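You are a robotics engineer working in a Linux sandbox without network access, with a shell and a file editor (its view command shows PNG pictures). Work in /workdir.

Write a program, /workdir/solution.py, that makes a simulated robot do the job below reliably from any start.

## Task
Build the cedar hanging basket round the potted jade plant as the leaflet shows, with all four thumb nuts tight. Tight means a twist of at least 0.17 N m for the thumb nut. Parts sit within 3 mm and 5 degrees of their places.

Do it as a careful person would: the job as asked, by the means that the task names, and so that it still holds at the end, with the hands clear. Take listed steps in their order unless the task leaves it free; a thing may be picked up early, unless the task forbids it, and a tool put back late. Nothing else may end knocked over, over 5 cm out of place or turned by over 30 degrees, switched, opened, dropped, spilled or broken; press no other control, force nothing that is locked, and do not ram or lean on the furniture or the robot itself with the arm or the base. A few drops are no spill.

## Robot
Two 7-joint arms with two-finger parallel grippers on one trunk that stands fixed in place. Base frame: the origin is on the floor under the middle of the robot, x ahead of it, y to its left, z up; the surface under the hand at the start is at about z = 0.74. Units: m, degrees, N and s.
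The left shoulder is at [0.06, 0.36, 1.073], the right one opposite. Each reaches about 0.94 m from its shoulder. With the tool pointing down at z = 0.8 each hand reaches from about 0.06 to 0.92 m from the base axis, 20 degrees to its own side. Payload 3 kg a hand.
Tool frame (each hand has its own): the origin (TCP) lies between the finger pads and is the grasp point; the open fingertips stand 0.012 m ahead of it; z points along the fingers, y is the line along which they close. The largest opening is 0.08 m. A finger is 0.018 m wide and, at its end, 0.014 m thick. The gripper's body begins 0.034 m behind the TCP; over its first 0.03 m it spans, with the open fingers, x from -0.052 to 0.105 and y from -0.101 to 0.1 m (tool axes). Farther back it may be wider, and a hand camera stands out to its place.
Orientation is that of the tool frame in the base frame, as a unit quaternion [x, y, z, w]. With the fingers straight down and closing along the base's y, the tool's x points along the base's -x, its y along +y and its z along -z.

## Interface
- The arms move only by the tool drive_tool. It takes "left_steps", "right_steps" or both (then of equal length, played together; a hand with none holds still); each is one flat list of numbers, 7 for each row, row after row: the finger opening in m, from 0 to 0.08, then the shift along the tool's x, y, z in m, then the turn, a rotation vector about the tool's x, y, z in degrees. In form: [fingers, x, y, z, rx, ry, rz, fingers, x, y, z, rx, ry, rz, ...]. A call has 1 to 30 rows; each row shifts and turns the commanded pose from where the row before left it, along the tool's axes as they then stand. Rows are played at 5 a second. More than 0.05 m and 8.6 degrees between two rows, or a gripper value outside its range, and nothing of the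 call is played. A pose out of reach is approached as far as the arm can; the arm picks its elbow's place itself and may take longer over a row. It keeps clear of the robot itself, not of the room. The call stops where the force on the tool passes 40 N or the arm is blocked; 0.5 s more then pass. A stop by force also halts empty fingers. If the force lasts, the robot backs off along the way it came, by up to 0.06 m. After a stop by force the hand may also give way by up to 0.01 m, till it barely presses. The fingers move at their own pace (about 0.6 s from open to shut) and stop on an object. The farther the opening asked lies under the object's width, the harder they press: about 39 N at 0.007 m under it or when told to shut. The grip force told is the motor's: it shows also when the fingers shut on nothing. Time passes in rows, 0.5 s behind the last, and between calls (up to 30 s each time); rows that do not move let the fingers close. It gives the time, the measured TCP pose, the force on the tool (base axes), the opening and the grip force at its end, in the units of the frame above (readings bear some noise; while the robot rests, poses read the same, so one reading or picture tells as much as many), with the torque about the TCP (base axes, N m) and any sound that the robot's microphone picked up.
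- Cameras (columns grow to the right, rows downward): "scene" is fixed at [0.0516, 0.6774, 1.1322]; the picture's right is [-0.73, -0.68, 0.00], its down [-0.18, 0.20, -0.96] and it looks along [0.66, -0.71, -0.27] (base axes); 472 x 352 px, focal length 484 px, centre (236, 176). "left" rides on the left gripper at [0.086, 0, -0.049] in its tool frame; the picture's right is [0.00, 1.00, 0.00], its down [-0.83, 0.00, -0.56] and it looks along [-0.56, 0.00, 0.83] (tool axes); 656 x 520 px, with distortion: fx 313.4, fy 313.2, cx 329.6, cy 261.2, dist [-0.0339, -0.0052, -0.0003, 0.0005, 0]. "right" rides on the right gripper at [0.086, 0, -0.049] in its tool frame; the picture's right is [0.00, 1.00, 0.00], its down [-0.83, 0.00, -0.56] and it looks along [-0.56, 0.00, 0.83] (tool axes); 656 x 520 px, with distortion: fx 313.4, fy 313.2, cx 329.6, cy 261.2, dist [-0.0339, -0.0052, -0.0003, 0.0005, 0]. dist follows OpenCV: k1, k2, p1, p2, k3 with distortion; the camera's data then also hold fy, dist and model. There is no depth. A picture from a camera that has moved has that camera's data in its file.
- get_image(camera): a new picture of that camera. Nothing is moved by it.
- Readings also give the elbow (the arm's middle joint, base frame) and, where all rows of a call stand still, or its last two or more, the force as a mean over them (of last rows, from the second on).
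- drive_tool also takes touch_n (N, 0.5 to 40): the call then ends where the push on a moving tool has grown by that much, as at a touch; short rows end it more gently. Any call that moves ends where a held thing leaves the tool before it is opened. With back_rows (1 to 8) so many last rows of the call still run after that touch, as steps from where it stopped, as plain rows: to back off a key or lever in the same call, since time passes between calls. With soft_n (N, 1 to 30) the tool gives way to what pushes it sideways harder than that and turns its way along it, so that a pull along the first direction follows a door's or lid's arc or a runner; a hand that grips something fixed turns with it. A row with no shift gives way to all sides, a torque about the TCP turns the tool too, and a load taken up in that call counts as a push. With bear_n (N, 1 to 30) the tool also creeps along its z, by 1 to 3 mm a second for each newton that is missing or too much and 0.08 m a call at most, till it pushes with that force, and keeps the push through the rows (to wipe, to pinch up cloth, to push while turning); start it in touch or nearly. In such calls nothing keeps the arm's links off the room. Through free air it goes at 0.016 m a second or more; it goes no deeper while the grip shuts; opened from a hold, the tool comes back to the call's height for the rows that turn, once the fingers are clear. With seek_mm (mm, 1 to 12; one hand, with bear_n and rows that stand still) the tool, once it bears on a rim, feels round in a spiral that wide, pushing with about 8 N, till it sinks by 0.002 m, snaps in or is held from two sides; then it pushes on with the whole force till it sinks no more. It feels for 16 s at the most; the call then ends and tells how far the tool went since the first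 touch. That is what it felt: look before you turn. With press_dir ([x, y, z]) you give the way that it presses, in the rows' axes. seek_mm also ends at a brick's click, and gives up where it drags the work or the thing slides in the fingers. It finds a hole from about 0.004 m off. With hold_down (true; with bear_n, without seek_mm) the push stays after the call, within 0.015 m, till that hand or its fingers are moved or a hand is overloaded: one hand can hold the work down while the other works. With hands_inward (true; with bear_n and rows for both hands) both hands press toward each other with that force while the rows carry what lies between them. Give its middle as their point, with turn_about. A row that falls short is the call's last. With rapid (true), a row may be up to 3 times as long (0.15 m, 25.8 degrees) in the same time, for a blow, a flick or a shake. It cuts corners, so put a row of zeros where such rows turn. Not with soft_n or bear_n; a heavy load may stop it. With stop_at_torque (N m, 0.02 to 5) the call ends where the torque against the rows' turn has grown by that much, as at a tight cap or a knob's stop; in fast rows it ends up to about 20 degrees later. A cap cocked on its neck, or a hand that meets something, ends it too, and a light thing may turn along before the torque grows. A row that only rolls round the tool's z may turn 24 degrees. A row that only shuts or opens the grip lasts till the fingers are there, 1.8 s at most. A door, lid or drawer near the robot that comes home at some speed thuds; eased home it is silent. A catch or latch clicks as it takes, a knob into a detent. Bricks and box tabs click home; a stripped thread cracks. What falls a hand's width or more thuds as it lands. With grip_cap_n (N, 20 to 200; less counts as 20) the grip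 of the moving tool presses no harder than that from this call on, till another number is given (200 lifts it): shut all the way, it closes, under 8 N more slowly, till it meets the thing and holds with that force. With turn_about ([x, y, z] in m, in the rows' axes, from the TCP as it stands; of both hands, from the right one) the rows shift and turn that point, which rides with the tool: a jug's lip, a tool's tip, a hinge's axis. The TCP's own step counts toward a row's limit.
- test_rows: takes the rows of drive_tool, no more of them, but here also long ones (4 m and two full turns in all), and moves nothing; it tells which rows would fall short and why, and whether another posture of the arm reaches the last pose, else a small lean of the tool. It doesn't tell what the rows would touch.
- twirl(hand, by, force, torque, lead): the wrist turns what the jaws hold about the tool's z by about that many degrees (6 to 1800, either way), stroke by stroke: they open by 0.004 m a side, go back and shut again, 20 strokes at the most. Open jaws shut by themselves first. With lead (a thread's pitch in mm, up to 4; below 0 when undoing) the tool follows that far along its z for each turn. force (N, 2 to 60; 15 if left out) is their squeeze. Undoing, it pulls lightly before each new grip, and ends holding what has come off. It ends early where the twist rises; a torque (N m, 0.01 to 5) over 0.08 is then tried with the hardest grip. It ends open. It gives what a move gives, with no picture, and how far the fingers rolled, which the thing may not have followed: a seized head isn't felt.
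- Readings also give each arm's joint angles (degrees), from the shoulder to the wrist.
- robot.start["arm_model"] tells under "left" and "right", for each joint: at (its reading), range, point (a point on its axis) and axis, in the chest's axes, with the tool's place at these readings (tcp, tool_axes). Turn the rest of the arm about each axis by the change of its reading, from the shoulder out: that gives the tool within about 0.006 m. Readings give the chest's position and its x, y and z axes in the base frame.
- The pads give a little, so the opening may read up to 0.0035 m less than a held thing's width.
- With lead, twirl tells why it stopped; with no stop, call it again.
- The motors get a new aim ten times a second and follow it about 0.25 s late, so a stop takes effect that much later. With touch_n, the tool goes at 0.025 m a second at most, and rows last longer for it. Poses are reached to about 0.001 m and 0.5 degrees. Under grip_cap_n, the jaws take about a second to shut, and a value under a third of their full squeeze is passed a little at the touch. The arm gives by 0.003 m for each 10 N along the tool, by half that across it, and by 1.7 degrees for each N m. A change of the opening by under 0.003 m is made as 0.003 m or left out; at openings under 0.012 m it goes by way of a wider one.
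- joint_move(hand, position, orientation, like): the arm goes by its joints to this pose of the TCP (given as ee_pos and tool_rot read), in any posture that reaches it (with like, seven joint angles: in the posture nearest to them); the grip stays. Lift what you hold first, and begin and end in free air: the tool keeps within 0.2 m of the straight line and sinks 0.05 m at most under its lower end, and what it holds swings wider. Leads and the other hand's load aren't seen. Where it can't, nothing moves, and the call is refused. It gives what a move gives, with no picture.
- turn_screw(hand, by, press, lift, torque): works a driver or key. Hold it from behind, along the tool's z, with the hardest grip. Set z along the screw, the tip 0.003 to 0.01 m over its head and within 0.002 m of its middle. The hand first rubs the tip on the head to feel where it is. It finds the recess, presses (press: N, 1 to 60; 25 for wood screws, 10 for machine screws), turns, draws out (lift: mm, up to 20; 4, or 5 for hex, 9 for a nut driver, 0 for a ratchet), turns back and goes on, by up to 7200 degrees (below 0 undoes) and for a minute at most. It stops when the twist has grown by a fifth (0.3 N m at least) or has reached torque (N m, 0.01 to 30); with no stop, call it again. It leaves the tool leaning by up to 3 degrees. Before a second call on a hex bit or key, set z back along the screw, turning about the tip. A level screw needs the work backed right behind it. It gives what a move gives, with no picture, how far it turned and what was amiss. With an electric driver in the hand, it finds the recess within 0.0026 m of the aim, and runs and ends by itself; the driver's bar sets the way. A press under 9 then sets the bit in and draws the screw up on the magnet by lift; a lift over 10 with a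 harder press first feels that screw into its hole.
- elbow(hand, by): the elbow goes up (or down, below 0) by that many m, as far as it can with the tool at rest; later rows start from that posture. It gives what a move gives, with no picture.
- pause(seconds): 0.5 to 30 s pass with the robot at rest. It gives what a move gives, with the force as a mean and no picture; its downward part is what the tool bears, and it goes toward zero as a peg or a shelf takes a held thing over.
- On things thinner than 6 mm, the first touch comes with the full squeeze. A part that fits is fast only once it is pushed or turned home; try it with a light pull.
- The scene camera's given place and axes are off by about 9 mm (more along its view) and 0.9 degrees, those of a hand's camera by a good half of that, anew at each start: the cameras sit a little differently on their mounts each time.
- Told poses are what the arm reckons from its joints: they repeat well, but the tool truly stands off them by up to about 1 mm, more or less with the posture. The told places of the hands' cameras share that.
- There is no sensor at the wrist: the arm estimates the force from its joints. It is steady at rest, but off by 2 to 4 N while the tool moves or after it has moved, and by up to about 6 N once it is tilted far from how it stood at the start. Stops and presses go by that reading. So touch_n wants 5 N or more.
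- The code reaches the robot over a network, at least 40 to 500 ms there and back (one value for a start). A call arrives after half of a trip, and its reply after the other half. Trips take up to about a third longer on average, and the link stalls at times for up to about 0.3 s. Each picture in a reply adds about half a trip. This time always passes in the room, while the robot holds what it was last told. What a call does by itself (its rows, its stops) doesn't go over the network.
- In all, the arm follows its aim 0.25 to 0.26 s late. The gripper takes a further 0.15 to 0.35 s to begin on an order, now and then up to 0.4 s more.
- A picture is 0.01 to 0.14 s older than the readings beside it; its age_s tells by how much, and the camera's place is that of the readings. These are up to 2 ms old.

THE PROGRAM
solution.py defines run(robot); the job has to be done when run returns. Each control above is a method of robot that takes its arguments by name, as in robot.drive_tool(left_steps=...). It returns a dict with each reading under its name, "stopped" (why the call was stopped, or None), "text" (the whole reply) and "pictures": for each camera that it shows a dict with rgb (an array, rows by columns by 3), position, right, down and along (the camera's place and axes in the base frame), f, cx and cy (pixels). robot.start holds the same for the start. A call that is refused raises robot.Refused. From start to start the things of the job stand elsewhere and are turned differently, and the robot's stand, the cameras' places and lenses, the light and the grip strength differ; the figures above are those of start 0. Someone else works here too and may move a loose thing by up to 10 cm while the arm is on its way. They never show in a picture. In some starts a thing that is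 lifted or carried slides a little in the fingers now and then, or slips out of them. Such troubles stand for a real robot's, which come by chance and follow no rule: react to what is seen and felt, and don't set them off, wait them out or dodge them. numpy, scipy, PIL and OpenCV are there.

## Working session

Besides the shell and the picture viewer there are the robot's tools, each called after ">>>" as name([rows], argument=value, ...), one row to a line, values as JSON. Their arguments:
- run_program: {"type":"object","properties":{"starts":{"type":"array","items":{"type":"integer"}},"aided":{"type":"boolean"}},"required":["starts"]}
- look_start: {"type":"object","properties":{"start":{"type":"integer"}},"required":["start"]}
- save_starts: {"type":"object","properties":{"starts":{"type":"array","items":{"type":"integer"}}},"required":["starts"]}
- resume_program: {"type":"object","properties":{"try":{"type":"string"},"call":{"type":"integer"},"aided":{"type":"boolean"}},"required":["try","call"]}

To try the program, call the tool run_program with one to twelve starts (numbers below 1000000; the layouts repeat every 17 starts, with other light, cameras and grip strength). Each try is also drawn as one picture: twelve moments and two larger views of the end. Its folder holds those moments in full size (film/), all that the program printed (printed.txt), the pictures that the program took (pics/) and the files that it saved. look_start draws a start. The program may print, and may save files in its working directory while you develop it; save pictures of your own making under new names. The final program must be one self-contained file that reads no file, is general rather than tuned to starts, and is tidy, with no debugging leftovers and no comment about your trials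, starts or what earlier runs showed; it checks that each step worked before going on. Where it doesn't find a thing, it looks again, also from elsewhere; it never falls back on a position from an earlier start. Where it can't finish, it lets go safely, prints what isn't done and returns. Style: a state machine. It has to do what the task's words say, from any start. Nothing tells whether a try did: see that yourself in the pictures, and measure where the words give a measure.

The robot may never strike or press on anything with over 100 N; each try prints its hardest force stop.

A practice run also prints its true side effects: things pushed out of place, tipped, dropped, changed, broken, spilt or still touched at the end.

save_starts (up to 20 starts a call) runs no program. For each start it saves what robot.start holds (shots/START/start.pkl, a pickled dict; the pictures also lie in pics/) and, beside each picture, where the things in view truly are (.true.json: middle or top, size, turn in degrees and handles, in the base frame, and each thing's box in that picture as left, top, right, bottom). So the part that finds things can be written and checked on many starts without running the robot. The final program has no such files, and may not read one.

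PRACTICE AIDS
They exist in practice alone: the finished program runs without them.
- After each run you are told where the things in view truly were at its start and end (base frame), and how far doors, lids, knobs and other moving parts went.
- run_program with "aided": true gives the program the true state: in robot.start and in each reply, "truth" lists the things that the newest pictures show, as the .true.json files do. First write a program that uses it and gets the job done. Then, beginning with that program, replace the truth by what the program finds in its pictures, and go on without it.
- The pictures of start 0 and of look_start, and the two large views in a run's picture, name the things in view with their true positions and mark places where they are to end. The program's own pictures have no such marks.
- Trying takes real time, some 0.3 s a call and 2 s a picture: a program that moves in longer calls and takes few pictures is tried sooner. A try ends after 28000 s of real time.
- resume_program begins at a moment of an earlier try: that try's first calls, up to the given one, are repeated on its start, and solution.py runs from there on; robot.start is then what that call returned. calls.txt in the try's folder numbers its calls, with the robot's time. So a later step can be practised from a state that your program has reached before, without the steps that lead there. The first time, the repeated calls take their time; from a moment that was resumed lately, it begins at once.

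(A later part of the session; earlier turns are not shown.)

```bash
cd /workdir; cat src/22_room.py src/24_grips.py src/20_arm.py
```

```text
# ---------------------------------------------------------------- room for the hand

class Hull:
    """Boxes (low and high corner), or the upright cylinders in them, that want a margin of free room."""

    def __init__(self, boxes, margin, rounded=False):
        low, high = np.moveaxis(np.array(boxes, float), 1, 0)
        self.middles, self.halves, self.rounded = (low + high) / 2, (high - low) / 2 + margin, rounded
        self.corners = (self.middles + self.halves * (2 * np.array(list(np.ndindex(2, 2, 2)))[:, None] - 1)).reshape(-1, 3)
        self.middle = (self.corners.min(0) + self.corners.max(0)) / 2
        self.radius = np.linalg.norm(self.corners - self.middle, axis=1).max()

    def gaps(self, points):
        offsets = np.abs(np.ascontiguousarray(points.T)[:, None] - self.middles.T[..., None])
        if self.rounded:
            offsets[:2] = np.sqrt(offsets[0] ** 2 + offsets[1] ** 2)
        return (offsets - self.halves.T[..., None]).max(0).min(0)


# In the tool's frame: the gripper's body, the box and the camera on it, and the last two links.
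PALM = Hull([((-0.021, -0.102, -0.075), (0.021, 0.102, -0.034)), ((-0.033, -0.102, -0.105), (0.033, 0.102, -0.075)),
             ((-0.053, -0.018, -0.079), (-0.02, 0.018, -0.045)), ((0.02, -0.012, -0.105), (0.05, 0.012, -0.083)),
             ((0.05, -0.012, -0.095), (0.075, 0.012, -0.07)), ((0.071, -0.016, -0.09), (0.113, 0.016, -0.059)),
             ((0.08, -0.016, -0.06), (0.103, 0.016, -0.05))], 0.003)
FLANGE = Hull([((-0.044, -0.044, -0.265), (0.044, 0.044, -0.105)), ((-0.088, -0.088, -0.155), (0.088, 0.088, -0.113)),
               ((-0.056, -0.056, -0.265), (0.056, 0.056, -0.155))], 0.005, rounded=True)
# In the wrist's frame: x toward the elbow, z along the wrist's hinge toward the robot's middle.
WRIST = Hull([((-r, -r, -0.045), (r, r, z)) for r, z in ((0.053, 0.1), (0.046, 0.115), (0.036, 0.125), (0.022, 0.131))], 0.01, rounded=True)
FOREARM = Hull([((0.02, -0.05, 0.03), (0.12, 0.05, 0.11)), ((0.02, -0.035, 0.11), (0.12, 0.035, 0.13)),
                ((0.12, -0.055, -0.055), (0.22, 0.055, 0.1)),
                ((0.22, -0.06, -0.06), (0.39, 0.06, 0.06))], 0.01)


@lru_cache(64)
def fingers(opening):
    return Hull(finger_boxes(opening), 0.001)


def hand_hulls(tool, opening):
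    """The frames and hulls of a hand at a tool pose."""
    return [(tool, fingers(opening)), (tool, PALM), (tool, FLANGE)]


def link_hulls(arm, tool):
    wrist = arm.chain.posture(tool).wrist
    return [(wrist, WRIST), (wrist, FOREARM)]


def arm_hulls(arm, tool, opening):
    return hand_hulls(tool, opening) + link_hulls(arm, tool)


def approach_hulls(arm, tool, opening):
    """The arm at a tool pose, and the hand on its way down there."""
    return arm_hulls(arm, tool, opening) + [hull for z in (0.02, 0.05) for hull in hand_hulls(tool.raised(z), opening)]


def thing_hull(shape, pose, margin=0.0):
    """A thing's box, with a margin at its sides."""
    return [(pose, Hull([(shape.low - (margin, margin, -0.004), shape.high + (margin, margin, 0))], 0.0))]


class Room:
    """The points of some things and of the fixed surroundings, above a table."""
    SIGHT = 0.03

    def __init__(self, things, fixed, level):
        clouds = [thing.cloud for thing in things] + [fixed]
        self.things, self.level = things, level
        self.points = np.vstack(clouds)
        self.columns, self.squares = self.points.T.copy(), (self.points ** 2).sum(1)
        self.owners = np.repeat(np.arange(len(clouds)), [len(cloud) for cloud in clouds])

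    def gaps(self, hulls):
        """The gap from the hulls to each thing, then to the fixed surroundings, then to the table."""
        gaps = np.full(len(self.things) + 2, self.SIGHT)
        for frame, hull in hulls:
            middle = frame(hull.middle)
            near = np.flatnonzero(self.squares - 2 * middle @ self.columns < (hull.radius + self.SIGHT) ** 2 - middle @ middle)
            if len(near):
                np.minimum.at(gaps, self.owners[near], hull.gaps((self.points[near] - frame.p) @ frame.R))
            gaps[-1] = min(gaps[-1], frame(hull.corners)[:, 2].min() - self.level)
        return gaps

    def clear(self, hulls, margin=0.0):
        gaps = self.gaps(hulls)
        return gaps[:-1].min() > margin and gaps[-1] > 0

    def in_the_way(self, hulls, margin=0.0):
        """The loose things that the hulls meet; None if they meet what can't be moved."""
        gaps = self.gaps(hulls)
        met = [thing for thing, gap in zip(self.things, gaps) if gap <= margin]
        return met if gaps[-2] > margin and gaps[-1] > 0 and all(thing.loose for thing in met) else None


# ---------------------------------------------------------------- seats and ways to take hold

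HOVER = 0.06                          # the hand looks from this far above a grip
NUT_PITCHES = (-10, -20, -26)         # at a nut the hand leans away from the hanger by one of these
NUT_WIDTH, NUT_OPENING = 0.0245, 0.035
THREAD_LENGTH = 0.006                 # a nut drops onto its rod till it stands this far above its seat


def slat_seat(layer, side):
    turn = spin("z", 90 * (layer % 2))
    return Pose(turn @ (0, side * ROD_OFFSET, RAIL_TOP + (layer + 0.5) * SLAT_SIDE), turn)


# Where the parts belong in the floor's frame, in the leaflet's order.
SEATS = {SLAT: [slat_seat(layer, side) for layer in range(3) for side in (-1, 1)],
         PLANT: [Pose(BOARD_TOP * UP)],
         HANGER: [Pose(STACK_TOP * UP)],
         NUT: [Pose(corner + (STACK_TOP + EYE_THICKNESS + NUT_HEIGHT / 2) * UP) for corner in CORNERS]}


class Use(Enum):
    BUILD = "held so that it can be built in"
    CARRY = "held so that it can be put elsewhere"
    SLIDE = "gripped and slid over the table"
    RAKE = "drawn nearer by the fingertips behind it"


# The tool's pose in the thing's frame, the opening on the way there, the width once shut, and a cost.
Grip = namedtuple("Grip", "use pose opening width cost")


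def slat_grips():
    for yaw, pitch, along, opening in product((0, 180), (15, 0, 30), (0, 0.03, -0.03, 0.06, -0.06, -0.08), (0.032, 0.025)):
        use = Use.BUILD if pitch == 15 and along == 0 else Use.CARRY
        pose = Pose((along - 0.004) * heading(yaw) + 0.0065 * UP, tool_axes(yaw, pitch))
        yield Grip(use, pose, opening, SLAT_SIDE, 3 * abs(along) + abs(pitch - 15) / 150 - 10 * opening)
    for yaw, pitch, along in product((90, 270), (35, -30, 45), (0, 0.03, -0.03, 0.055, -0.055, 0.08, -0.08)):
        axes = tool_axes(yaw + 180 * (pitch < 0), pitch)
        edge = np.array([along, 0, SLAT_SIDE / 2]) - SLAT_SIDE / 2 * heading(yaw)
        pose = Pose(edge + axes @ (0.0115 * np.sign(pitch), 0, -0.004), axes)
        yield Grip(Use.RAKE, pose, float(np.clip(0.16 - 2 * abs(along), 0.0, 0.06)), None, 6 * abs(along))


def nut_grip(yaw, pitch):
    use = Use.BUILD if pitch in NUT_PITCHES else Use.CARRY
    return Grip(use, Pose(0.009 * UP, tool_axes(yaw, pitch)), NUT_OPENING, NUT_WIDTH, abs(pitch) / 100)


def nut_grips():
    return [nut_grip(yaw, pitch) for yaw, pitch in product(range(0, 360, 20), NUT_PITCHES + (20,))]


def plant_grips():
    for yaw, pitch in product((90, 270), (0, 12)):
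        yield Grip(Use.BUILD, Pose(0.129 * UP, tool_axes(yaw, pitch)), 0.04, 0.0165, pitch / 50)


def hanger_grips():
    for yaw, pitch in product((0, 180), (0, 12, 24)):
        axes = tool_axes(yaw, pitch)
        yield Grip(Use.BUILD, Pose(0.2245 * UP - 0.009 * axes[:, 2], axes), 0.03, 0.0046, pitch / 100)
    for yaw, pitch in product(range(0, 360, 15), (50, 60)):
        yield Grip(Use.CARRY, Pose(0.195 * UP, tool_axes(yaw, pitch)), 0.06, 0.026, pitch / 100)


def bar_grips(bar):
    """Grips for sliding the basket by one of its rails or slats, given by its pose in the floor's frame."""
    for yaw, along, pitch in product((0, 180), (0, 0.03, 0.045, -0.045), (0, 15)):
        pose = bar @ Pose(along * heading(yaw) + 0.0105 * UP, tool_axes(yaw, pitch))
        yield Grip(Use.SLIDE, pose, 0.032, SLAT_SIDE, abs(along) + pitch / 100)


def fitting(shape, grips):
    """Those grips in which the hand clears the thing itself."""
    room = Room([], shape.cloud, shape.low[2])
    return [grip for grip in grips if room.clear(hand_hulls(grip.pose, grip.opening))]


GRIPS = {shape: fitting(shape, grips()) for shape, grips in
         ((SLAT, slat_grips), (NUT, nut_grips), (PLANT, plant_grips), (HANGER, hanger_grips))}
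RAILS = [flat_pose(side * ROD_OFFSET, 0, RAIL_TOP - SLAT_SIDE / 2, 90) for side in (-1, 1)]


# A part with the axes `before` is taken, and swung about the fingers' closing line till it has the axes `after`.
# A swing that does not help it upright only takes it to a better place.
Swing = namedtuple("Swing", "before grip after helps")


def make_swing(before, point, yaw, pitches, opening, width):
    """The TCP is at `point` from the part's origin, in the base's axes, and the hand's pitch goes from one value to another."""
    start, end = (tool_axes(yaw, pitch) for pitch in pitches)
    grip = Grip(Use.CARRY, Pose(before.T @ point, before.T @ start), opening, width, 0.0)
    return Swing(before, grip, end @ start.T @ before, pitches[0] != pitches[1])


def slat_swings():
    """A slat on its side is stood on end, taken by its other two faces and laid down."""
    for (start, end), yaw in product(((45, -45), (30, -60), (-15, 75)), (0, 180)):
        point = 0.085 * heading(yaw) + 0.0068 * UP
        on_side, flat = (make_swing(axes, point, yaw + 180 * (start < 0), (start, end), 0.036, SLAT_SIDE)
                         for axes in (spin("x", 90), np.eye(3)))
        yield on_side
        yield Swing(flat.after, flat.grip._replace(opening=0.045), flat.before, True)
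    for yaw in (0, 180):
        yield make_swing(spin("x", 90), 0.0065 * UP, yaw, (15, 15), 0.03, SLAT_SIDE)


def nut_swings():
    """A nut on its side is swung till it falls upright; one upside down, till it falls on its side."""
    swings = []
    for tilt, turn in [(tilt, 0) for tilt in NUT_TILTS] + [(180, turn) for turn in range(0, 180, 30)]:
        pose = lying(NUT, spin("y", tilt) @ spin("z", turn), np.zeros(3), 0.0)
        point = pose(0.007 * UP * (1 if tilt < 180 else -1))
        point = at_height(point, max(point[2], 0.0168)) - pose.p
        for yaw, pitches in product((0, 180), product((45, 20, 0, -30), repeat=2)):
            swing = make_swing(pose.R, point, yaw, pitches, NUT_OPENING, NUT_WIDTH)
            rest = Pose(point, swing.after).tilt
            if rest < (26 if tilt < 180 else 110) or pitches[0] == pitches[1]:
                swings.append((not swing.helps, rest if swing.helps else abs(pitches[0]), swing))
    return [swing for *_, swing in sorted(swings, key=lambda entry: entry[:2])]


SWINGS = {SLAT: list(slat_swings()), NUT: nut_swings()}


# ---------------------------------------------------------------- arms

class Trouble(Exception):
    """A step did not work; the state machine looks again and retries."""


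class Surprise(Trouble):
    """A part lies otherwise than was thought; it has been measured, and the step is planned anew."""


Posture = namedtuple("Posture", "spare elbow bend roll wrist")
ELBOW_BACK = 0.05                     # the elbows stay out of the space behind the robot, which no camera shows


class Chain:
    """Reach and wrist range of one arm, from the model that the robot tells; the other hand rests at `neighbour`."""

    def __init__(self, model, chest, neighbour):
        self.neighbour = neighbour
        points = chest(np.array(model["point"], float))
        axes = unit(np.array(model["axis"], float)) @ chest.R.T
        tool = chest @ Pose(model["tcp"], np.array(model["tool_axes"], float).T)
        self.shoulder = points[1]
        self.upper = np.linalg.norm(points[3] - points[1])
        self.fore = np.linalg.norm(points[5] - points[3])
        self.kink = np.arccos(abs(axes[4] @ unit(points[5] - points[3])))
        wrist = tool.inverse()(points[5])
        self.length, self.crank = -wrist[2], np.linalg.norm(wrist[:2])
        self.sense = np.sign(axes[6] @ tool.R[:, 2])
        self.zero = model["at"][6] + self.sense * bearing(wrist)
        self.bend_range, self.roll_range = np.array(model["range"][5:], float)

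    def reach_to(self, wrist):
        """With the elbow up: the distance to the wrist, how far ahead the elbow is, and the forearm's direction."""
        x, y, z = wrist - self.shoulder
        out, span = math.hypot(x, y), math.hypot(x, y, z)
        dip = math.acos(min((span ** 2 + self.fore ** 2 - self.upper ** 2) / (2 * span * self.fore), 1))
        slope = math.atan2(z, out) - dip - self.kink
        return span, out - self.fore * math.cos(slope + self.kink), np.array([x, y, out * math.tan(slope)]) * math.cos(slope) / out

    def posture(self, pose):
        """Spare reach, how far ahead the elbow is, the last two joints' angles, and the wrist's frame."""
        z = pose.R[:, 2]
        flange = pose.p - self.length * z
        ahead = unit(cross(z, cross(UP, flange - self.shoulder)))
        aside, forearm = cross(z, ahead), self.reach_to(flange - self.crank * ahead)[2]
        outward = unit(max(forearm @ ahead + 0.15, 0.2) * ahead + (forearm @ aside) * aside)     # a sideways lean swings the wrist round
        wrist = flange - self.crank * outward
        span, elbow, forearm = self.reach_to(wrist)
        hinge = cross(z, outward) * np.sign(self.shoulder[1])
        back = unit(forearm @ hinge * hinge - forearm)
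        middle = self.roll_range.mean()
        return Posture(spare=min(self.upper + self.fore - span, span - 0.2), elbow=elbow,
                       bend=np.degrees(np.arctan2(forearm @ outward, forearm @ z)),
                       roll=middle + wrap(self.zero - self.sense * bearing(-outward @ pose.R) - middle),
                       wrist=Pose(wrist, np.stack([back, cross(hinge, back), hinge], 1)))

    def reaches(self, pose, spare=0.012, play=12.0):
        posture = self.posture(pose)
        return (min(posture.spare, posture.elbow + ELBOW_BACK) >= spare and posture.bend >= self.bend_range[0] + play
                and self.roll_range[0] + play <= posture.roll <= self.roll_range[1] - play
                and all(np.hypot(*(p - self.neighbour)[:2]) > 0.26 + spare for p in (pose.p, posture.wrist.p)))

    def within(self, pose, spare=0.008):
        """The pose itself, or drawn toward the shoulder if it lies too far out."""
        inward = at_height(self.shoulder - pose.p, 0)
        for _ in range(4 * (inward @ inward > 0.25)):
            lack = spare - self.posture(pose).spare
            if lack <= 0:
                break
            pose = pose.shifted((lack + 0.001) * unit(inward))
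        return pose

    def path(self, a, b, step=0.04, turn=8.0):
        """Poses from a to b: as straight as the reach allows, and turning the way round that the wrist allows."""
        swing = b.R @ a.R.T
        yaw = np.degrees(np.arctan2(swing[1, 0] - swing[0, 1], swing[0, 0] + swing[1, 1]))
        wanted = (wrap(bearing(b.p - self.shoulder) - bearing(a.p - self.shoulder))
                  - self.sense * (self.posture(b).roll - self.posture(a).roll))
        if a.gap(b)[1] > 20:
            yaw = wanted + wrap(yaw - wanted)
        lean = rotvec(spin("z", -yaw) @ swing)
        angle = np.hypot(yaw, np.degrees(np.linalg.norm(lean)))
        n = int(max(1, np.ceil(np.linalg.norm(b.p - a.p) / step), np.ceil(angle / turn)))
        way = [Pose(a.p + (b.p - a.p) * t, spin("z", yaw * t) @ rotation(lean * t) @ a.R) for t in np.arange(1, n) / n]
        poses = [a]
        for pose in [self.within(pose) for pose in way] + [b]:
            last, parts = poses[-1], int(np.linalg.norm(pose.p - poses[-1].p) / (step + 0.005)) + 1
            poses += [last.nudged(last.twist_to(pose) * (i + 1) / parts) for i in range(parts)]
        return poses[1:]


class Arm:
    """One arm: its readings, its commanded pose, its gripper and its camera."""

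    def __init__(self, robot, name):
        self.robot, self.name = robot, name
        self.side = 1.0 if name == "left" else -1.0
        start = robot.start
        chest = Pose(start["chest position"], np.array(start["chest axes"], float).T)
        self.parking = Pose([0.54, 0.5 * self.side, 1.14], DOWN)
        self.chain = Chain(start["arm_model"][name], chest, self.parking.p * (1, -1, 1))
        self.read(start)
        self.aim = self.pose
        self.opening = min(self.width, OPEN)
        self.lens = Lens(start["pictures"][name], self.pose)
        self.load = None

    def read(self, reply):
        own = self.name + "_"
        self.pose = Pose(reply[own + "ee_pos"], Rotation.from_quat(reply[own + "tool_rot"]).as_matrix())
        self.force = np.array(reply[own + "contact_force"], float)
        self.torque = np.array(reply[own + "torque"], float)
        self.width = reply[own + "grip_width"]
        self.elbow = np.array(reply[own + "elbow"], float)
        self.stopped = reply["stopped"]

    def play(self, script, **options):
        """Plays a row for each pose or new opening of the fingers. Returns False if the robot stopped on the way."""
        for first in range(0, len(script), 30):
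            rows, last = [], self.aim
            for entry in script[first:first + 30]:
                pose, self.opening = (entry, self.opening) if isinstance(entry, Pose) else (last, entry)
                step = last.inverse() @ pose
                shift, turn = np.round(step.p, 4), np.round(np.degrees(rotvec(step.R)), 2)
                rows += [self.opening, *shift, *turn]
                last = last @ Pose(shift, rotation(np.radians(turn)))
            self.read(self.robot.drive_tool(**{self.name + "_steps": [float(v) for v in rows]}, **options))
            self.aim = self.pose if self.stopped else last
            if self.stopped:
                return False
        return True

    def move(self, *goals, step=0.04, turn=8.0, rest=0, **options):
        """Moves straight from goal to goal, with a still row at each corner and `rest` of them at the end."""
        poses, last = [], self.aim
        for goal in goals:
            if last.gap(goal)[0] > 1e-4 or last.gap(goal)[1] > 0.02:
                poses += poses[-1:] + self.chain.path(last, goal, step, turn)
            last = goal
        return self.play(poses + [last] * rest, **options)

    def go(self, *goals, **options):
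        """Moves through free air and comes to rest."""
        if not self.move(*goals, rest=3, **options):
            raise Trouble("the %s hand was stopped: %s" % (self.name, self.stopped))
        self.aim = self.pose
        if self.pose.gap(goals[-1])[0] > 0.012:
            raise Trouble("the %s hand fell short" % self.name)

    def raise_elbow(self):
        """The elbow wanders sideways as the arm moves about; this sets it upright again."""
        shoulder = self.chain.shoulder
        outward = heading(bearing(self.chain.posture(self.pose).wrist.p - shoulder) + 90 * self.side)
        if not -0.02 < (self.elbow - shoulder) @ outward < 0.05:
            self.read(self.robot.elbow(hand=self.name, by=0.2))

    def jaws(self, opening):
        self.play([opening] * 2)

    def look(self):
        picture = self.robot.get_image(camera=self.name)["pictures"][self.name]
        view = View(picture, self.pose, self.width, self.lens)
        self.pose = view.tool
        return view
```

```bash
cd /workdir; cat src/12_shapes.py src/18_find.py
```

```text
# ---------------------------------------------------------------- the things of the job

SLAT_SIDE = 0.02
ROD_OFFSET = 0.08                     # the rods stand at plus or minus this, both ways, from the floor's middle
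ROD_TOP = 0.107
BOARD_TOP = 0.012
RAIL_TOP = 0.032
STACK_TOP = RAIL_TOP + 3 * SLAT_SIDE
EYE_THICKNESS = 0.003
NUT_HEIGHT = 0.016
CORNERS = ROD_OFFSET * np.array([[1.0, 1, 0], [-1, 1, 0], [-1, -1, 0], [1, -1, 0]])

# For each material: the map in which it stands out, and by how much at least (grey levels; below 0 if darker).
CONTRASTS = {"wood": ("warm", 14), "brass": ("gold", 18), "pot": ("lush", 6), "steel": ("blue", 22),
             "iron": ("red", -10), "hole": ("red", -22), "soil": ("lush", -6)}


def box_surface(low, high, spacing=0.005):
    lines = [np.linspace(a, b, max(2, int(np.ceil((b - a) / spacing)) + 1)) for a, b in zip(low, high)]
    points = np.stack(np.meshgrid(*lines, indexing="ij"), -1).reshape(-1, 3)
    return points[((points == np.array(low)) | (points == np.array(high))).any(1)]


def circle(axis, count):
    """Unit vectors all round an axis."""
    first = unit(np.cross(axis, np.eye(3)[np.argmin(np.abs(axis))]))
    angles = np.linspace(0, 2 * np.pi, count, endpoint=False)[:, None]
    return np.cos(angles) * first + np.sin(angles) * np.cross(axis, first)


def middles(length, spacing):
    count = max(2, int(round(length / spacing)))
    return (np.arange(count)[:, None] + 0.5) / count


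class Block:
    """A box along the axes of its thing."""

    def __init__(self, material, middle, size):
        self.material, self.middle, self.half = material, np.array(middle, float), np.array(size, float) / 2
        points, along, faces = [], [], []
        for i, a, b in np.ndindex(3, 2, 2):
            normals = np.eye(3)[[(i + 1) % 3, (i + 2) % 3]] * [[2 * a - 1], [2 * b - 1]]
            steps = (2 * middles(2 * self.half[i], 0.007) - 1) * np.eye(3)[i]
            points.append(self.middle + (normals.sum(0) + steps) * self.half)
            along += [np.eye(3)[i]] * len(steps)
            faces += [normals] * len(steps)
        self.points, self.along, self.faces = np.vstack(points), np.array(along), np.array(faces)

    def surface(self):
        return box_surface(self.middle - self.half, self.middle + self.half, 0.007)

    def outline(self, eye):
        """Points on the outline as seen from `eye`, the way it runs there, and the way outward."""
        facing = np.einsum("nfi,ni->nf", self.faces, eye - self.points) > 0
        edge = facing[:, 0] != facing[:, 1]
        return self.points[edge], self.along[edge], self.faces[edge].sum(1)

    def depth(self, eye, rays):
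        ends = (self.middle - eye + self.half * [[[-1]], [[1]]]) / rays
        enter, leave = ends.min(0).max(1), ends.max(0).min(1)
        return np.where((enter < leave) & (enter > 0), enter, np.inf)


class Bar:
    """A cylinder or cone from a to b. Seen at a slope under `gloss`, its ends mirror the room and don't count as part of it."""

    def __init__(self, material, a, b, radius, end_radius=None, gloss=0.0):
        self.material, self.a, self.b, self.radius, self.gloss = material, np.array(a, float), np.array(b, float), radius, gloss
        self.length = np.linalg.norm(self.b - self.a)
        self.axis = (self.b - self.a) / self.length
        self.flare = 0.0 if end_radius is None else (end_radius - radius) / self.length
        self.round = circle(self.axis, int(np.clip(radius / 0.0005, 8, 48)))

    def skin(self, along, outward):
        return self.a + along * self.axis + (self.radius + self.flare * along) * outward

    def surface(self):
        along = np.linspace(0, self.length, int(self.length / 0.007) + 2)
        lids = [self.a + end * self.axis + share * (self.radius + self.flare * end) * self.round[::3]
                for end in (0, self.length) for share in np.arange(0, self.radius - 0.004, 0.008) / self.radius]
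        return np.vstack([self.skin(s, self.round) for s in along] + lids)

    def outline(self, eye):
        height = (eye - self.a) @ self.axis
        across = eye - self.a - height * self.axis
        limit = self.radius + self.flare * height
        parts = [(np.empty((0, 3)),) * 3]
        if abs(limit) < np.linalg.norm(across):
            cosine = limit / np.linalg.norm(across)
            along = middles(self.length, min(0.007, self.length / 5)) * self.length
            for sine in np.sqrt(1 - cosine ** 2) * np.array([-1, 1]):
                outward = cosine * unit(across) + sine * np.cross(self.axis, unit(across)) + 0 * along
                parts.append((self.skin(along, outward), self.axis + self.flare * outward, outward))
        if self.radius > 0.0025:
            for end, way in ((0.0, -1), (self.length, 1)):
                outward = self.round[(self.round @ across > limit) != (way * (height - end) > self.gloss * np.linalg.norm(across))]
                parts.append((self.skin(end, outward), np.cross(self.axis, outward), outward + way * self.axis))
        return [np.vstack(column) for column in zip(*parts)]

    def depth(self, eye, rays):
        offset = eye - self.a
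        start, rate = offset @ self.axis, rays @ self.axis + 1e-12
        near, far = np.sort((np.array([[0], [self.length]]) - start) / rate, 0)
        radius = self.radius + self.flare * start
        a = 1 - rate ** 2 * (1 + self.flare ** 2)
        b = rays @ offset - rate * (start + self.flare * radius)
        c = offset @ offset - start ** 2 - radius ** 2
        best = np.full(len(rays), np.inf)
        entry = (-b - np.sqrt(np.maximum(b * b - a * c, 0))) / np.where(np.abs(a) < 1e-9, 1e-9, a) + 1e-5
        for t in (np.clip(entry, near, far), near):
            best = np.where((a * t * t + 2 * b * t + c < 0) & (t > 0), t, best)
        return best


class Hole:
    """The mouth of a bore in a flat face."""
    material = "hole"

    def __init__(self, middle, normal, radius):
        self.middle, self.normal, self.radius = np.array(middle, float), np.array(normal, float), radius
        self.round = circle(self.normal, 16)

    def shown(self, eye):
        return np.full(len(self.round), unit(eye - self.middle) @ self.normal > 0.2)

    def outline(self, eye):
        outward = self.round[self.shown(eye)]
        return self.middle + self.radius * outward, np.cross(self.normal, outward), outward


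class Brim(Hole):
    """The inner edge of the pot's rim; its near part stands out against the soil."""
    material = "soil"

    def __init__(self, middle, radius):
        super().__init__(middle, UP, radius)
        self.round = circle(UP, 72)

    def shown(self, eye):
        return self.round @ unit(at_height(eye, 0)) > 0.85


def hoop(material, middle, axis, radius, thickness, count):
    points = np.array(middle) + radius * circle(np.array(axis, float), count)
    return [Bar(material, a, b, thickness / 2) for a, b in zip(points, np.roll(points, 1, 0))]


class Shape:
    """The form of a kind of thing, in its own frame."""

    def __init__(self, name, solids, holes=()):
        self.name, self.solids = name, solids
        self.marks = [part for part in solids if part.material in CONTRASTS] + list(holes)
        self.cloud = np.vstack([part.surface() for part in solids])
        self.low, self.high = self.cloud.min(0), self.cloud.max(0)
        self.middle = (self.low + self.high) / 2
        self.radius = np.linalg.norm(self.cloud - self.middle, axis=1).max()
        self.tall = self.high[2] - self.low[2] > 0.05


def floor_shape():
    solids = [Block(material, (0, y, (low + high) / 2), (0.199, 0.024, high - low)) for y in np.linspace(-0.08, 0.08, 6)
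              for material, low, high in (("shade", 0, BOARD_TOP - 0.0005), ("wood", BOARD_TOP - 0.0005, BOARD_TOP))]
    solids += [Block("wood", (x, 0, RAIL_TOP - SLAT_SIDE / 2), (SLAT_SIDE, 0.2, SLAT_SIDE)) for x in (-0.08, 0.08)]
    solids += hoop("ring", (0, 0, BOARD_TOP + 0.004), UP, 0.045, 0.008, 10)
    for corner in CORNERS:
        solids += [Bar("shank", corner + RAIL_TOP * UP, corner + 0.093 * UP, 0.003),
                   Bar("steel", corner + 0.093 * UP, corner + 0.102 * UP, 0.0031),
                   Bar("steel", corner + 0.102 * UP, corner + ROD_TOP * UP, 0.0031, 0.0022)]
    return Shape("floor", solids)


def hanger_shape():
    solids = [Bar("wood", 0.172 * UP, 0.208 * UP, 0.013)] + hoop("loop", 0.2245 * UP, (0, 1, 0), 0.0165, 0.004, 10)
    for corner in CORNERS:
        bends = [r * unit(corner) + z * UP for r, z in ((0.102, 0.003), (0.075, 0.003), (0.066, 0.05), (0.007, 0.172))]
        solids += [Bar("iron", corner, corner + EYE_THICKNESS * UP, 0.0105), Bar("tab", bends[0], bends[1], 0.003)]
        solids += [Bar("iron", a, b, 0.0018) for a, b in zip(bends[1:], bends[2:])]
    return Shape("hanger", solids)


FLOOR = floor_shape()
HANGER = hanger_shape()
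SLAT = Shape("slat", [Block("wood", (0, 0, 0), (0.2, SLAT_SIDE, SLAT_SIDE))],
             [Hole((x, 0, z * SLAT_SIDE / 2), z * UP, 0.00375) for x in (-ROD_OFFSET, ROD_OFFSET) for z in (-1, 1)])
NUT = Shape("nut", [Bar("brass", -0.008 * UP, -0.003 * UP, 0.0079), Bar("brass", -0.003 * UP, 0.0063 * UP, 0.0126),
                    Bar("brass", 0.0063 * UP, 0.008 * UP, 0.0126, 0.0116, 0.27), Bar("mirror", 0.008 * UP, 0.00802 * UP, 0.0116)],
            [Hole(z * NUT_HEIGHT / 2 * UP, z * UP, 0.0032) for z in (-1, 1)])
PLANT = Shape("plant", [Bar("tub", 0 * UP, 0.0857 * UP, 0.0355, 0.046), Bar("pot", 0.0857 * UP, 0.0915 * UP, 0.0497),
                        Bar("trunk", 0.092 * UP, 0.14 * UP, 0.008)]
              + [Block("leaves", (0, y, 0.125), (0.036, 0.032, 0.062)) for y in (-0.028, 0.028)], [Brim(0.0915 * UP, 0.0466)])
KIT = {FLOOR: 1, SLAT: 6, PLANT: 1, HANGER: 1, NUT: 4}
NUT_TILTS = (67, 90)                  # a nut on its side lies at one of these


def lying(shape, axes, place, level):
    """The pose of a shape that has these axes and touches the table."""
    return Pose(at_height(place, level - (shape.cloud @ axes[2]).min()), axes)


def ways_to_lie(shape, pose, level):
    """The poses in which a part may have come to lie near a pose."""
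    turn = spin("z", pose.yaw)
    ways = [(np.eye(3), 0.0)]
    if shape is SLAT:
        ways = product((np.eye(3), spin("x", 90)), np.arange(-0.096, 0.1, 0.012))
    if shape is NUT:
        ways += [(spin("y", 180), 0.0)] + [(spin("z", yaw) @ spin("y", tilt), 0.0) for tilt in NUT_TILTS for yaw in range(0, 360, 30)]
    return [lying(shape, turn @ axes, pose.p + along * turn[:, 0], level) for axes, along in ways]


class Thing:
    """A part of the kit. It rides on its base: the floor once it is built in, an arm while it is held."""

    def __init__(self, shape, pose, base=None):
        self.shape, self.base = shape, base
        self.pose = pose

    @property
    def pose(self):
        return self.base.pose @ self.place if self.base else self.place

    @pose.setter
    def pose(self, pose):
        self.place = self.base.pose.inverse() @ pose if self.base else pose

    def rest_on(self, base):
        pose, self.base = self.pose, base
        self.pose = pose

    def slats(self, scene):
        """The slats that ride on it."""
        return [other for other in scene if other.base is self and other.shape is SLAT]

    @property
    def loose(self):
        return self.base is None and self.shape is not FLOOR

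    @property
    def upright(self):
        return self.pose.tilt < 30

    @property
    def middle(self):
        return self.pose(self.shape.middle)

    @property
    def cloud(self):
        return self.pose(self.shape.cloud)


# ---------------------------------------------------------------- finding things in a set of views

CELL = 0.0025
NEAREST = 0.35                        # nothing is put down nearer to the robot than this
LEAFLET_LEAN = 0.45                   # the leaflet leans back by at least this much for each metre of height
GRID = np.stack(np.meshgrid(np.arange(0.24, 1.06, CELL), np.arange(-0.72, 0.56, CELL), indexing="ij"), -1)


def stencil(shape, axes, heights=(-1, 1), growth=0.0):
    """A grid mask of what a turned shape fills between two heights, round its origin."""
    half = int((np.abs(shape.cloud[:, :2]).max() * 1.5 + growth) / CELL) + 2
    mask = np.zeros((2 * half + 1,) * 2, np.uint8)
    for part in shape.solids:
        points = part.surface() @ axes.T
        points = points[(points[:, 2] >= heights[0]) & (points[:, 2] <= heights[1])]
        if len(points):
            cv2.fillConvexPoly(mask, cv2.convexHull(np.rint(points[:, 1::-1] / CELL + half).astype(np.int32)), 1)
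    return grown(mask, growth)


def grown(mask, by):
    size = 2 * int(round(abs(by) / CELL)) + 1
    operation = cv2.dilate if by > 0 else cv2.erode
    return operation(mask.astype(np.uint8), cv2.getStructuringElement(cv2.MORPH_ELLIPSE, (size, size))) > 0


def footprint(things, growth):
    mask = np.zeros(GRID.shape[:2], np.uint8)
    for thing in things:
        cells = np.rint((thing.cloud[:, :2] - GRID[0, 0]) / CELL).astype(np.int32)
        cv2.fillConvexPoly(mask, cv2.convexHull(cells[:, ::-1].copy()), 1)
    return grown(mask, growth)


def is_new(part, scene):
    """Whether a part is not just one of its kind over again."""
    own = footprint([part], 0)
    like = [other for other in scene if other.shape is part.shape and abs(other.pose.p[2] - part.pose.p[2]) < 0.015]
    return (own & footprint(like, 0)).sum() < 0.4 * own.sum()


def leaf_yaw(offsets, weights):
    """The plant's yaw, from how green it is at some offsets from its trunk: the leaves spread along its y axis."""
    return np.degrees(np.angle((weights * (offsets[..., 0] + 1j * offsets[..., 1]) ** 2).sum())) / 2 - 90


Trial = namedtuple("Trial", "share pose")


class Finder:
    """Lays the views over each other on level planes, and finds the things where they agree."""

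    def __init__(self, views, level):
        self.views, self.level = views, level

    def counts(self, height, *names):
        """For each cell of a plane, how many views show each of these materials there."""
        points = np.dstack([GRID[::2, ::2], np.full(GRID[::2, ::2].shape[:2], self.level + height)])
        fine = np.indices(GRID.shape[:2], np.float32)[::-1] / 2
        sums = np.zeros((len(names),) + GRID.shape[:2], np.float32)
        for view in self.views:
            near = np.linalg.norm(points - view.camera.p, axis=2, keepdims=True) < 0.62
            coarse = np.dstack([view.project(points), near]).astype(np.float32)
            pixels = cv2.remap(coarse, *fine, cv2.INTER_LINEAR, borderMode=cv2.BORDER_REPLICATE)
            shown = view.sample("open", pixels) * pixels[..., 2]
            sums += [shown * view.sample(name, pixels) for name in names]
        return sums

    def evidence(self, height, name):
        """Near one where views see the material and none sees the table."""
        hits, misses = self.counts(height, name, "table")
        return hits / (hits + 3 * misses + 0.7)

    def candidates(self, layers, shape, yaws, least, apart, count):
        """Level poses at which the shape's slices, each given as (map, heights), fit best."""
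        best, best_yaw = np.full(GRID.shape[:2], -1.0, np.float32), np.zeros(GRID.shape[:2])
        for yaw in yaws:
            score = 0
            for values, heights in layers:
                inside = stencil(shape, spin("z", yaw), heights)
                border = grown(inside, 0.0075) & ~grown(inside, 0.0025)
                kernel = inside / inside.sum() - 0.6 * border / border.sum()
                score = score + cv2.filter2D(values, -1, kernel.astype(np.float32)) / len(layers)
            best_yaw[score > best] = yaw
            best = np.maximum(best, score)
        poses = []
        while len(poses) < count and best.max() > least:
            cell = np.unravel_index(best.argmax(), best.shape)
            poses.append(flat_pose(*GRID[cell], self.level - shape.low[2], best_yaw[cell]))
            best[np.linalg.norm(GRID - GRID[cell], axis=2) < apart] = -1
        return poses

    def tried(self, thing, pose, scene, give=ON_TABLE):
        """How well a thing fits from this pose on, and the pose that it comes to."""
        before, thing.pose = thing.pose, pose
        share, count = fit(thing, best_views(thing, self.views), scene, give, (0.008, 0.004, 0.002), riders=thing.slats(scene))
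        fitted, thing.pose = thing.pose, before
        return Trial(share if count > 12 else 0.0, fitted)

    def place(self, thing, poses, scene, least):
        """Gives a thing the best pose that fits from these on. False if none does."""
        best = max([self.tried(thing, pose, scene) for pose in poses] + [Trial(0.0, None)], key=lambda trial: trial.share)
        if best.share > least:
            thing.pose = best.pose
        return best.share > least

    def recognise(self, part, scene, least=0.5):
        """Fits a loose part where it is thought to be; if it fits poorly there, in the other ways that it might lie."""
        best = self.tried(part, part.pose, scene, ON_TABLE if abs(part.cloud[:, 2].min() - self.level) < 0.003 else ANYHOW)
        if best.share < 0.88:
            others = [self.tried(part, pose, scene) for pose in ways_to_lie(part.shape, part.pose, self.level)]
            best = max([best] + others, key=lambda trial: trial.share + 0.08 * (trial is best) + 0.04 * (trial.pose.tilt < 1))
        if best.share < 0.75 and part.shape is not NUT:
            leaning = self.tried(part, best.pose, scene, ANYHOW)
            best = leaning if leaning.share > best.share + 0.15 else best
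        if best.share > least:
            part.pose = best.pose
        return best.share > least

    def floor(self, floor, scene):
        """Finds the floor, with the slats that are on it, anywhere on the table."""
        slats = [Block("wood", slat.place.p, np.abs(slat.place.R) @ (SLAT.high - SLAT.low)) for slat in floor.slats(scene)]
        top = max([RAIL_TOP] + [slat.middle[2] + SLAT_SIDE / 2 for slat in slats])
        layers = [(self.evidence(top - 0.002, "wood"), (top - 0.012, top + 0.001)),
                  (self.evidence(top - 0.024, "wood"), (top - 0.032, top - 0.012))]
        poses = self.candidates(layers, Shape("stack", FLOOR.solids + slats), np.arange(0, 180, 4.0), 0.1, 0.04, 3)
        yaw = floor.pose.yaw
        poses = [flat_pose(*pose.p, yaw + wrap(pose.yaw + turn - yaw, 180)) for pose in poses for turn in (0, 90)]
        return self.place(floor, poses, scene, 0.5)

    def plants(self, scene):
        layers = [(self.evidence(z, "green"), (z - 0.012, z + 0.012)) for z in (0.025, 0.055)]
        plant = Thing(PLANT, Pose(UP))
        if self.place(plant, self.candidates(layers, PLANT, [0.0], 0.15, 0.04, 4), scene, 0.5):
            offsets = GRID - plant.pose.p[:2]
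            weight = sum(self.evidence(z, "green") ** 4 for z in (0.115, 0.13, 0.145))
            weight *= np.linalg.norm(offsets, axis=2) < 0.06
            plant.pose = Pose(plant.pose.p, spin("z", leaf_yaw(offsets, weight)))
            yield plant

    def hangers(self, scene):
        layers = []
        for z in (0.002, 0.025, 0.05):
            hits, seen = self.counts(z, "wire", "open")
            layers.append((hits / (seen + 1.5), (z - 0.006, z + 0.006)))
        hanger = Thing(HANGER, Pose(UP))
        if self.place(hanger, self.candidates(layers, HANGER, np.arange(0, 90, 2.0), 0.01, 0.02, 5), scene, 0.45):
            turned = [hanger.pose @ flat_pose(0, 0, 0, yaw) for yaw in (0, 90)]
            loop = np.array([part.a for part in HANGER.solids if part.material == "loop"])
            hanger.pose = max(turned, key=lambda pose: sum(view.at("wire", pose(loop)).sum() for view in self.views))
            yield hanger

    def several(self, shape, evidence, yaws, scene):
        for pose in self.candidates([(evidence, (-1, 1))], shape, yaws, 0.2, 0.012, 6 * KIT[shape]):
            part = Thing(shape, pose)
            if is_new(part, scene) and self.recognise(part, scene, 0.6) and is_new(part, scene):
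                yield part

    def slats(self, scene):
        wood = self.evidence(SLAT_SIDE - 0.001, "wood") * ~footprint([t for t in scene if t.shape is FLOOR], 0.004)
        yield from self.several(SLAT, wood, np.arange(0, 180, 2.0), scene)

    def nuts(self, scene):
        yield from self.several(NUT, self.evidence(0.012, "brass"), [0.0], scene)

    def kit(self, known):
        """All parts that the views show. Those known from before are first looked for where they were."""
        floor = next((thing for thing in known if thing.shape is FLOOR), Thing(FLOOR, Pose(UP)))
        if not (known and self.place(floor, [floor.pose], known, 0.5) or self.floor(floor, known)):
            return []
        things = [floor] + [thing for thing in known if thing.base is floor]
        for part in known:
            if part.loose and self.recognise(part, known) and is_new(part, things):
                things.append(part)
        for shape, search in ((PLANT, self.plants), (HANGER, self.hangers), (SLAT, self.slats), (NUT, self.nuts)):
            for part in islice(search(things), KIT[shape] - sum(thing.shape is shape for thing in things)):
                things.append(part)
        return things

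    def surroundings(self, things):
        """The cells of the table that are free for the job, and points on the walls of all that is not part of it."""
        table, white, seen = self.counts(0.0, "table", "white", "open")
        own = footprint(things, 0.008)
        leaflet = grown(grown(grown((white > 0.45 * seen + 0.2) & ~own, -0.0075), 0.0575), -0.05)
        other = grown(grown((table < 0.25 * seen + 0.3) & ~own & ~grown(leaflet, 0.03), -0.015), 0.015)
        for z in (0.1, 0.15, 0.2, 0.25):
            green, seen = self.counts(z, "green", "open")
            leaves = (green > 0.75 * seen) & (seen > 2.5) & ~footprint([t for t in things if t.shape is PLANT], 0.05)
            other |= grown(grown(leaves, -0.005), 0.005)
        points = []
        for mask, lean in ((leaflet, LEAFLET_LEAN), (other, 0.0)):
            wall = GRID[::3, ::3][(mask & ~grown(mask, -0.0075) & (GRID[..., 0] > NEAREST))[::3, ::3]]
            points += [np.c_[wall + (lean * z, 0), np.full(len(wall), self.level + z)] for z in np.arange(0.005, 0.28, 0.01)]
        return ~leaflet & ~other & (GRID[..., 0] > NEAREST), np.vstack(points)
```

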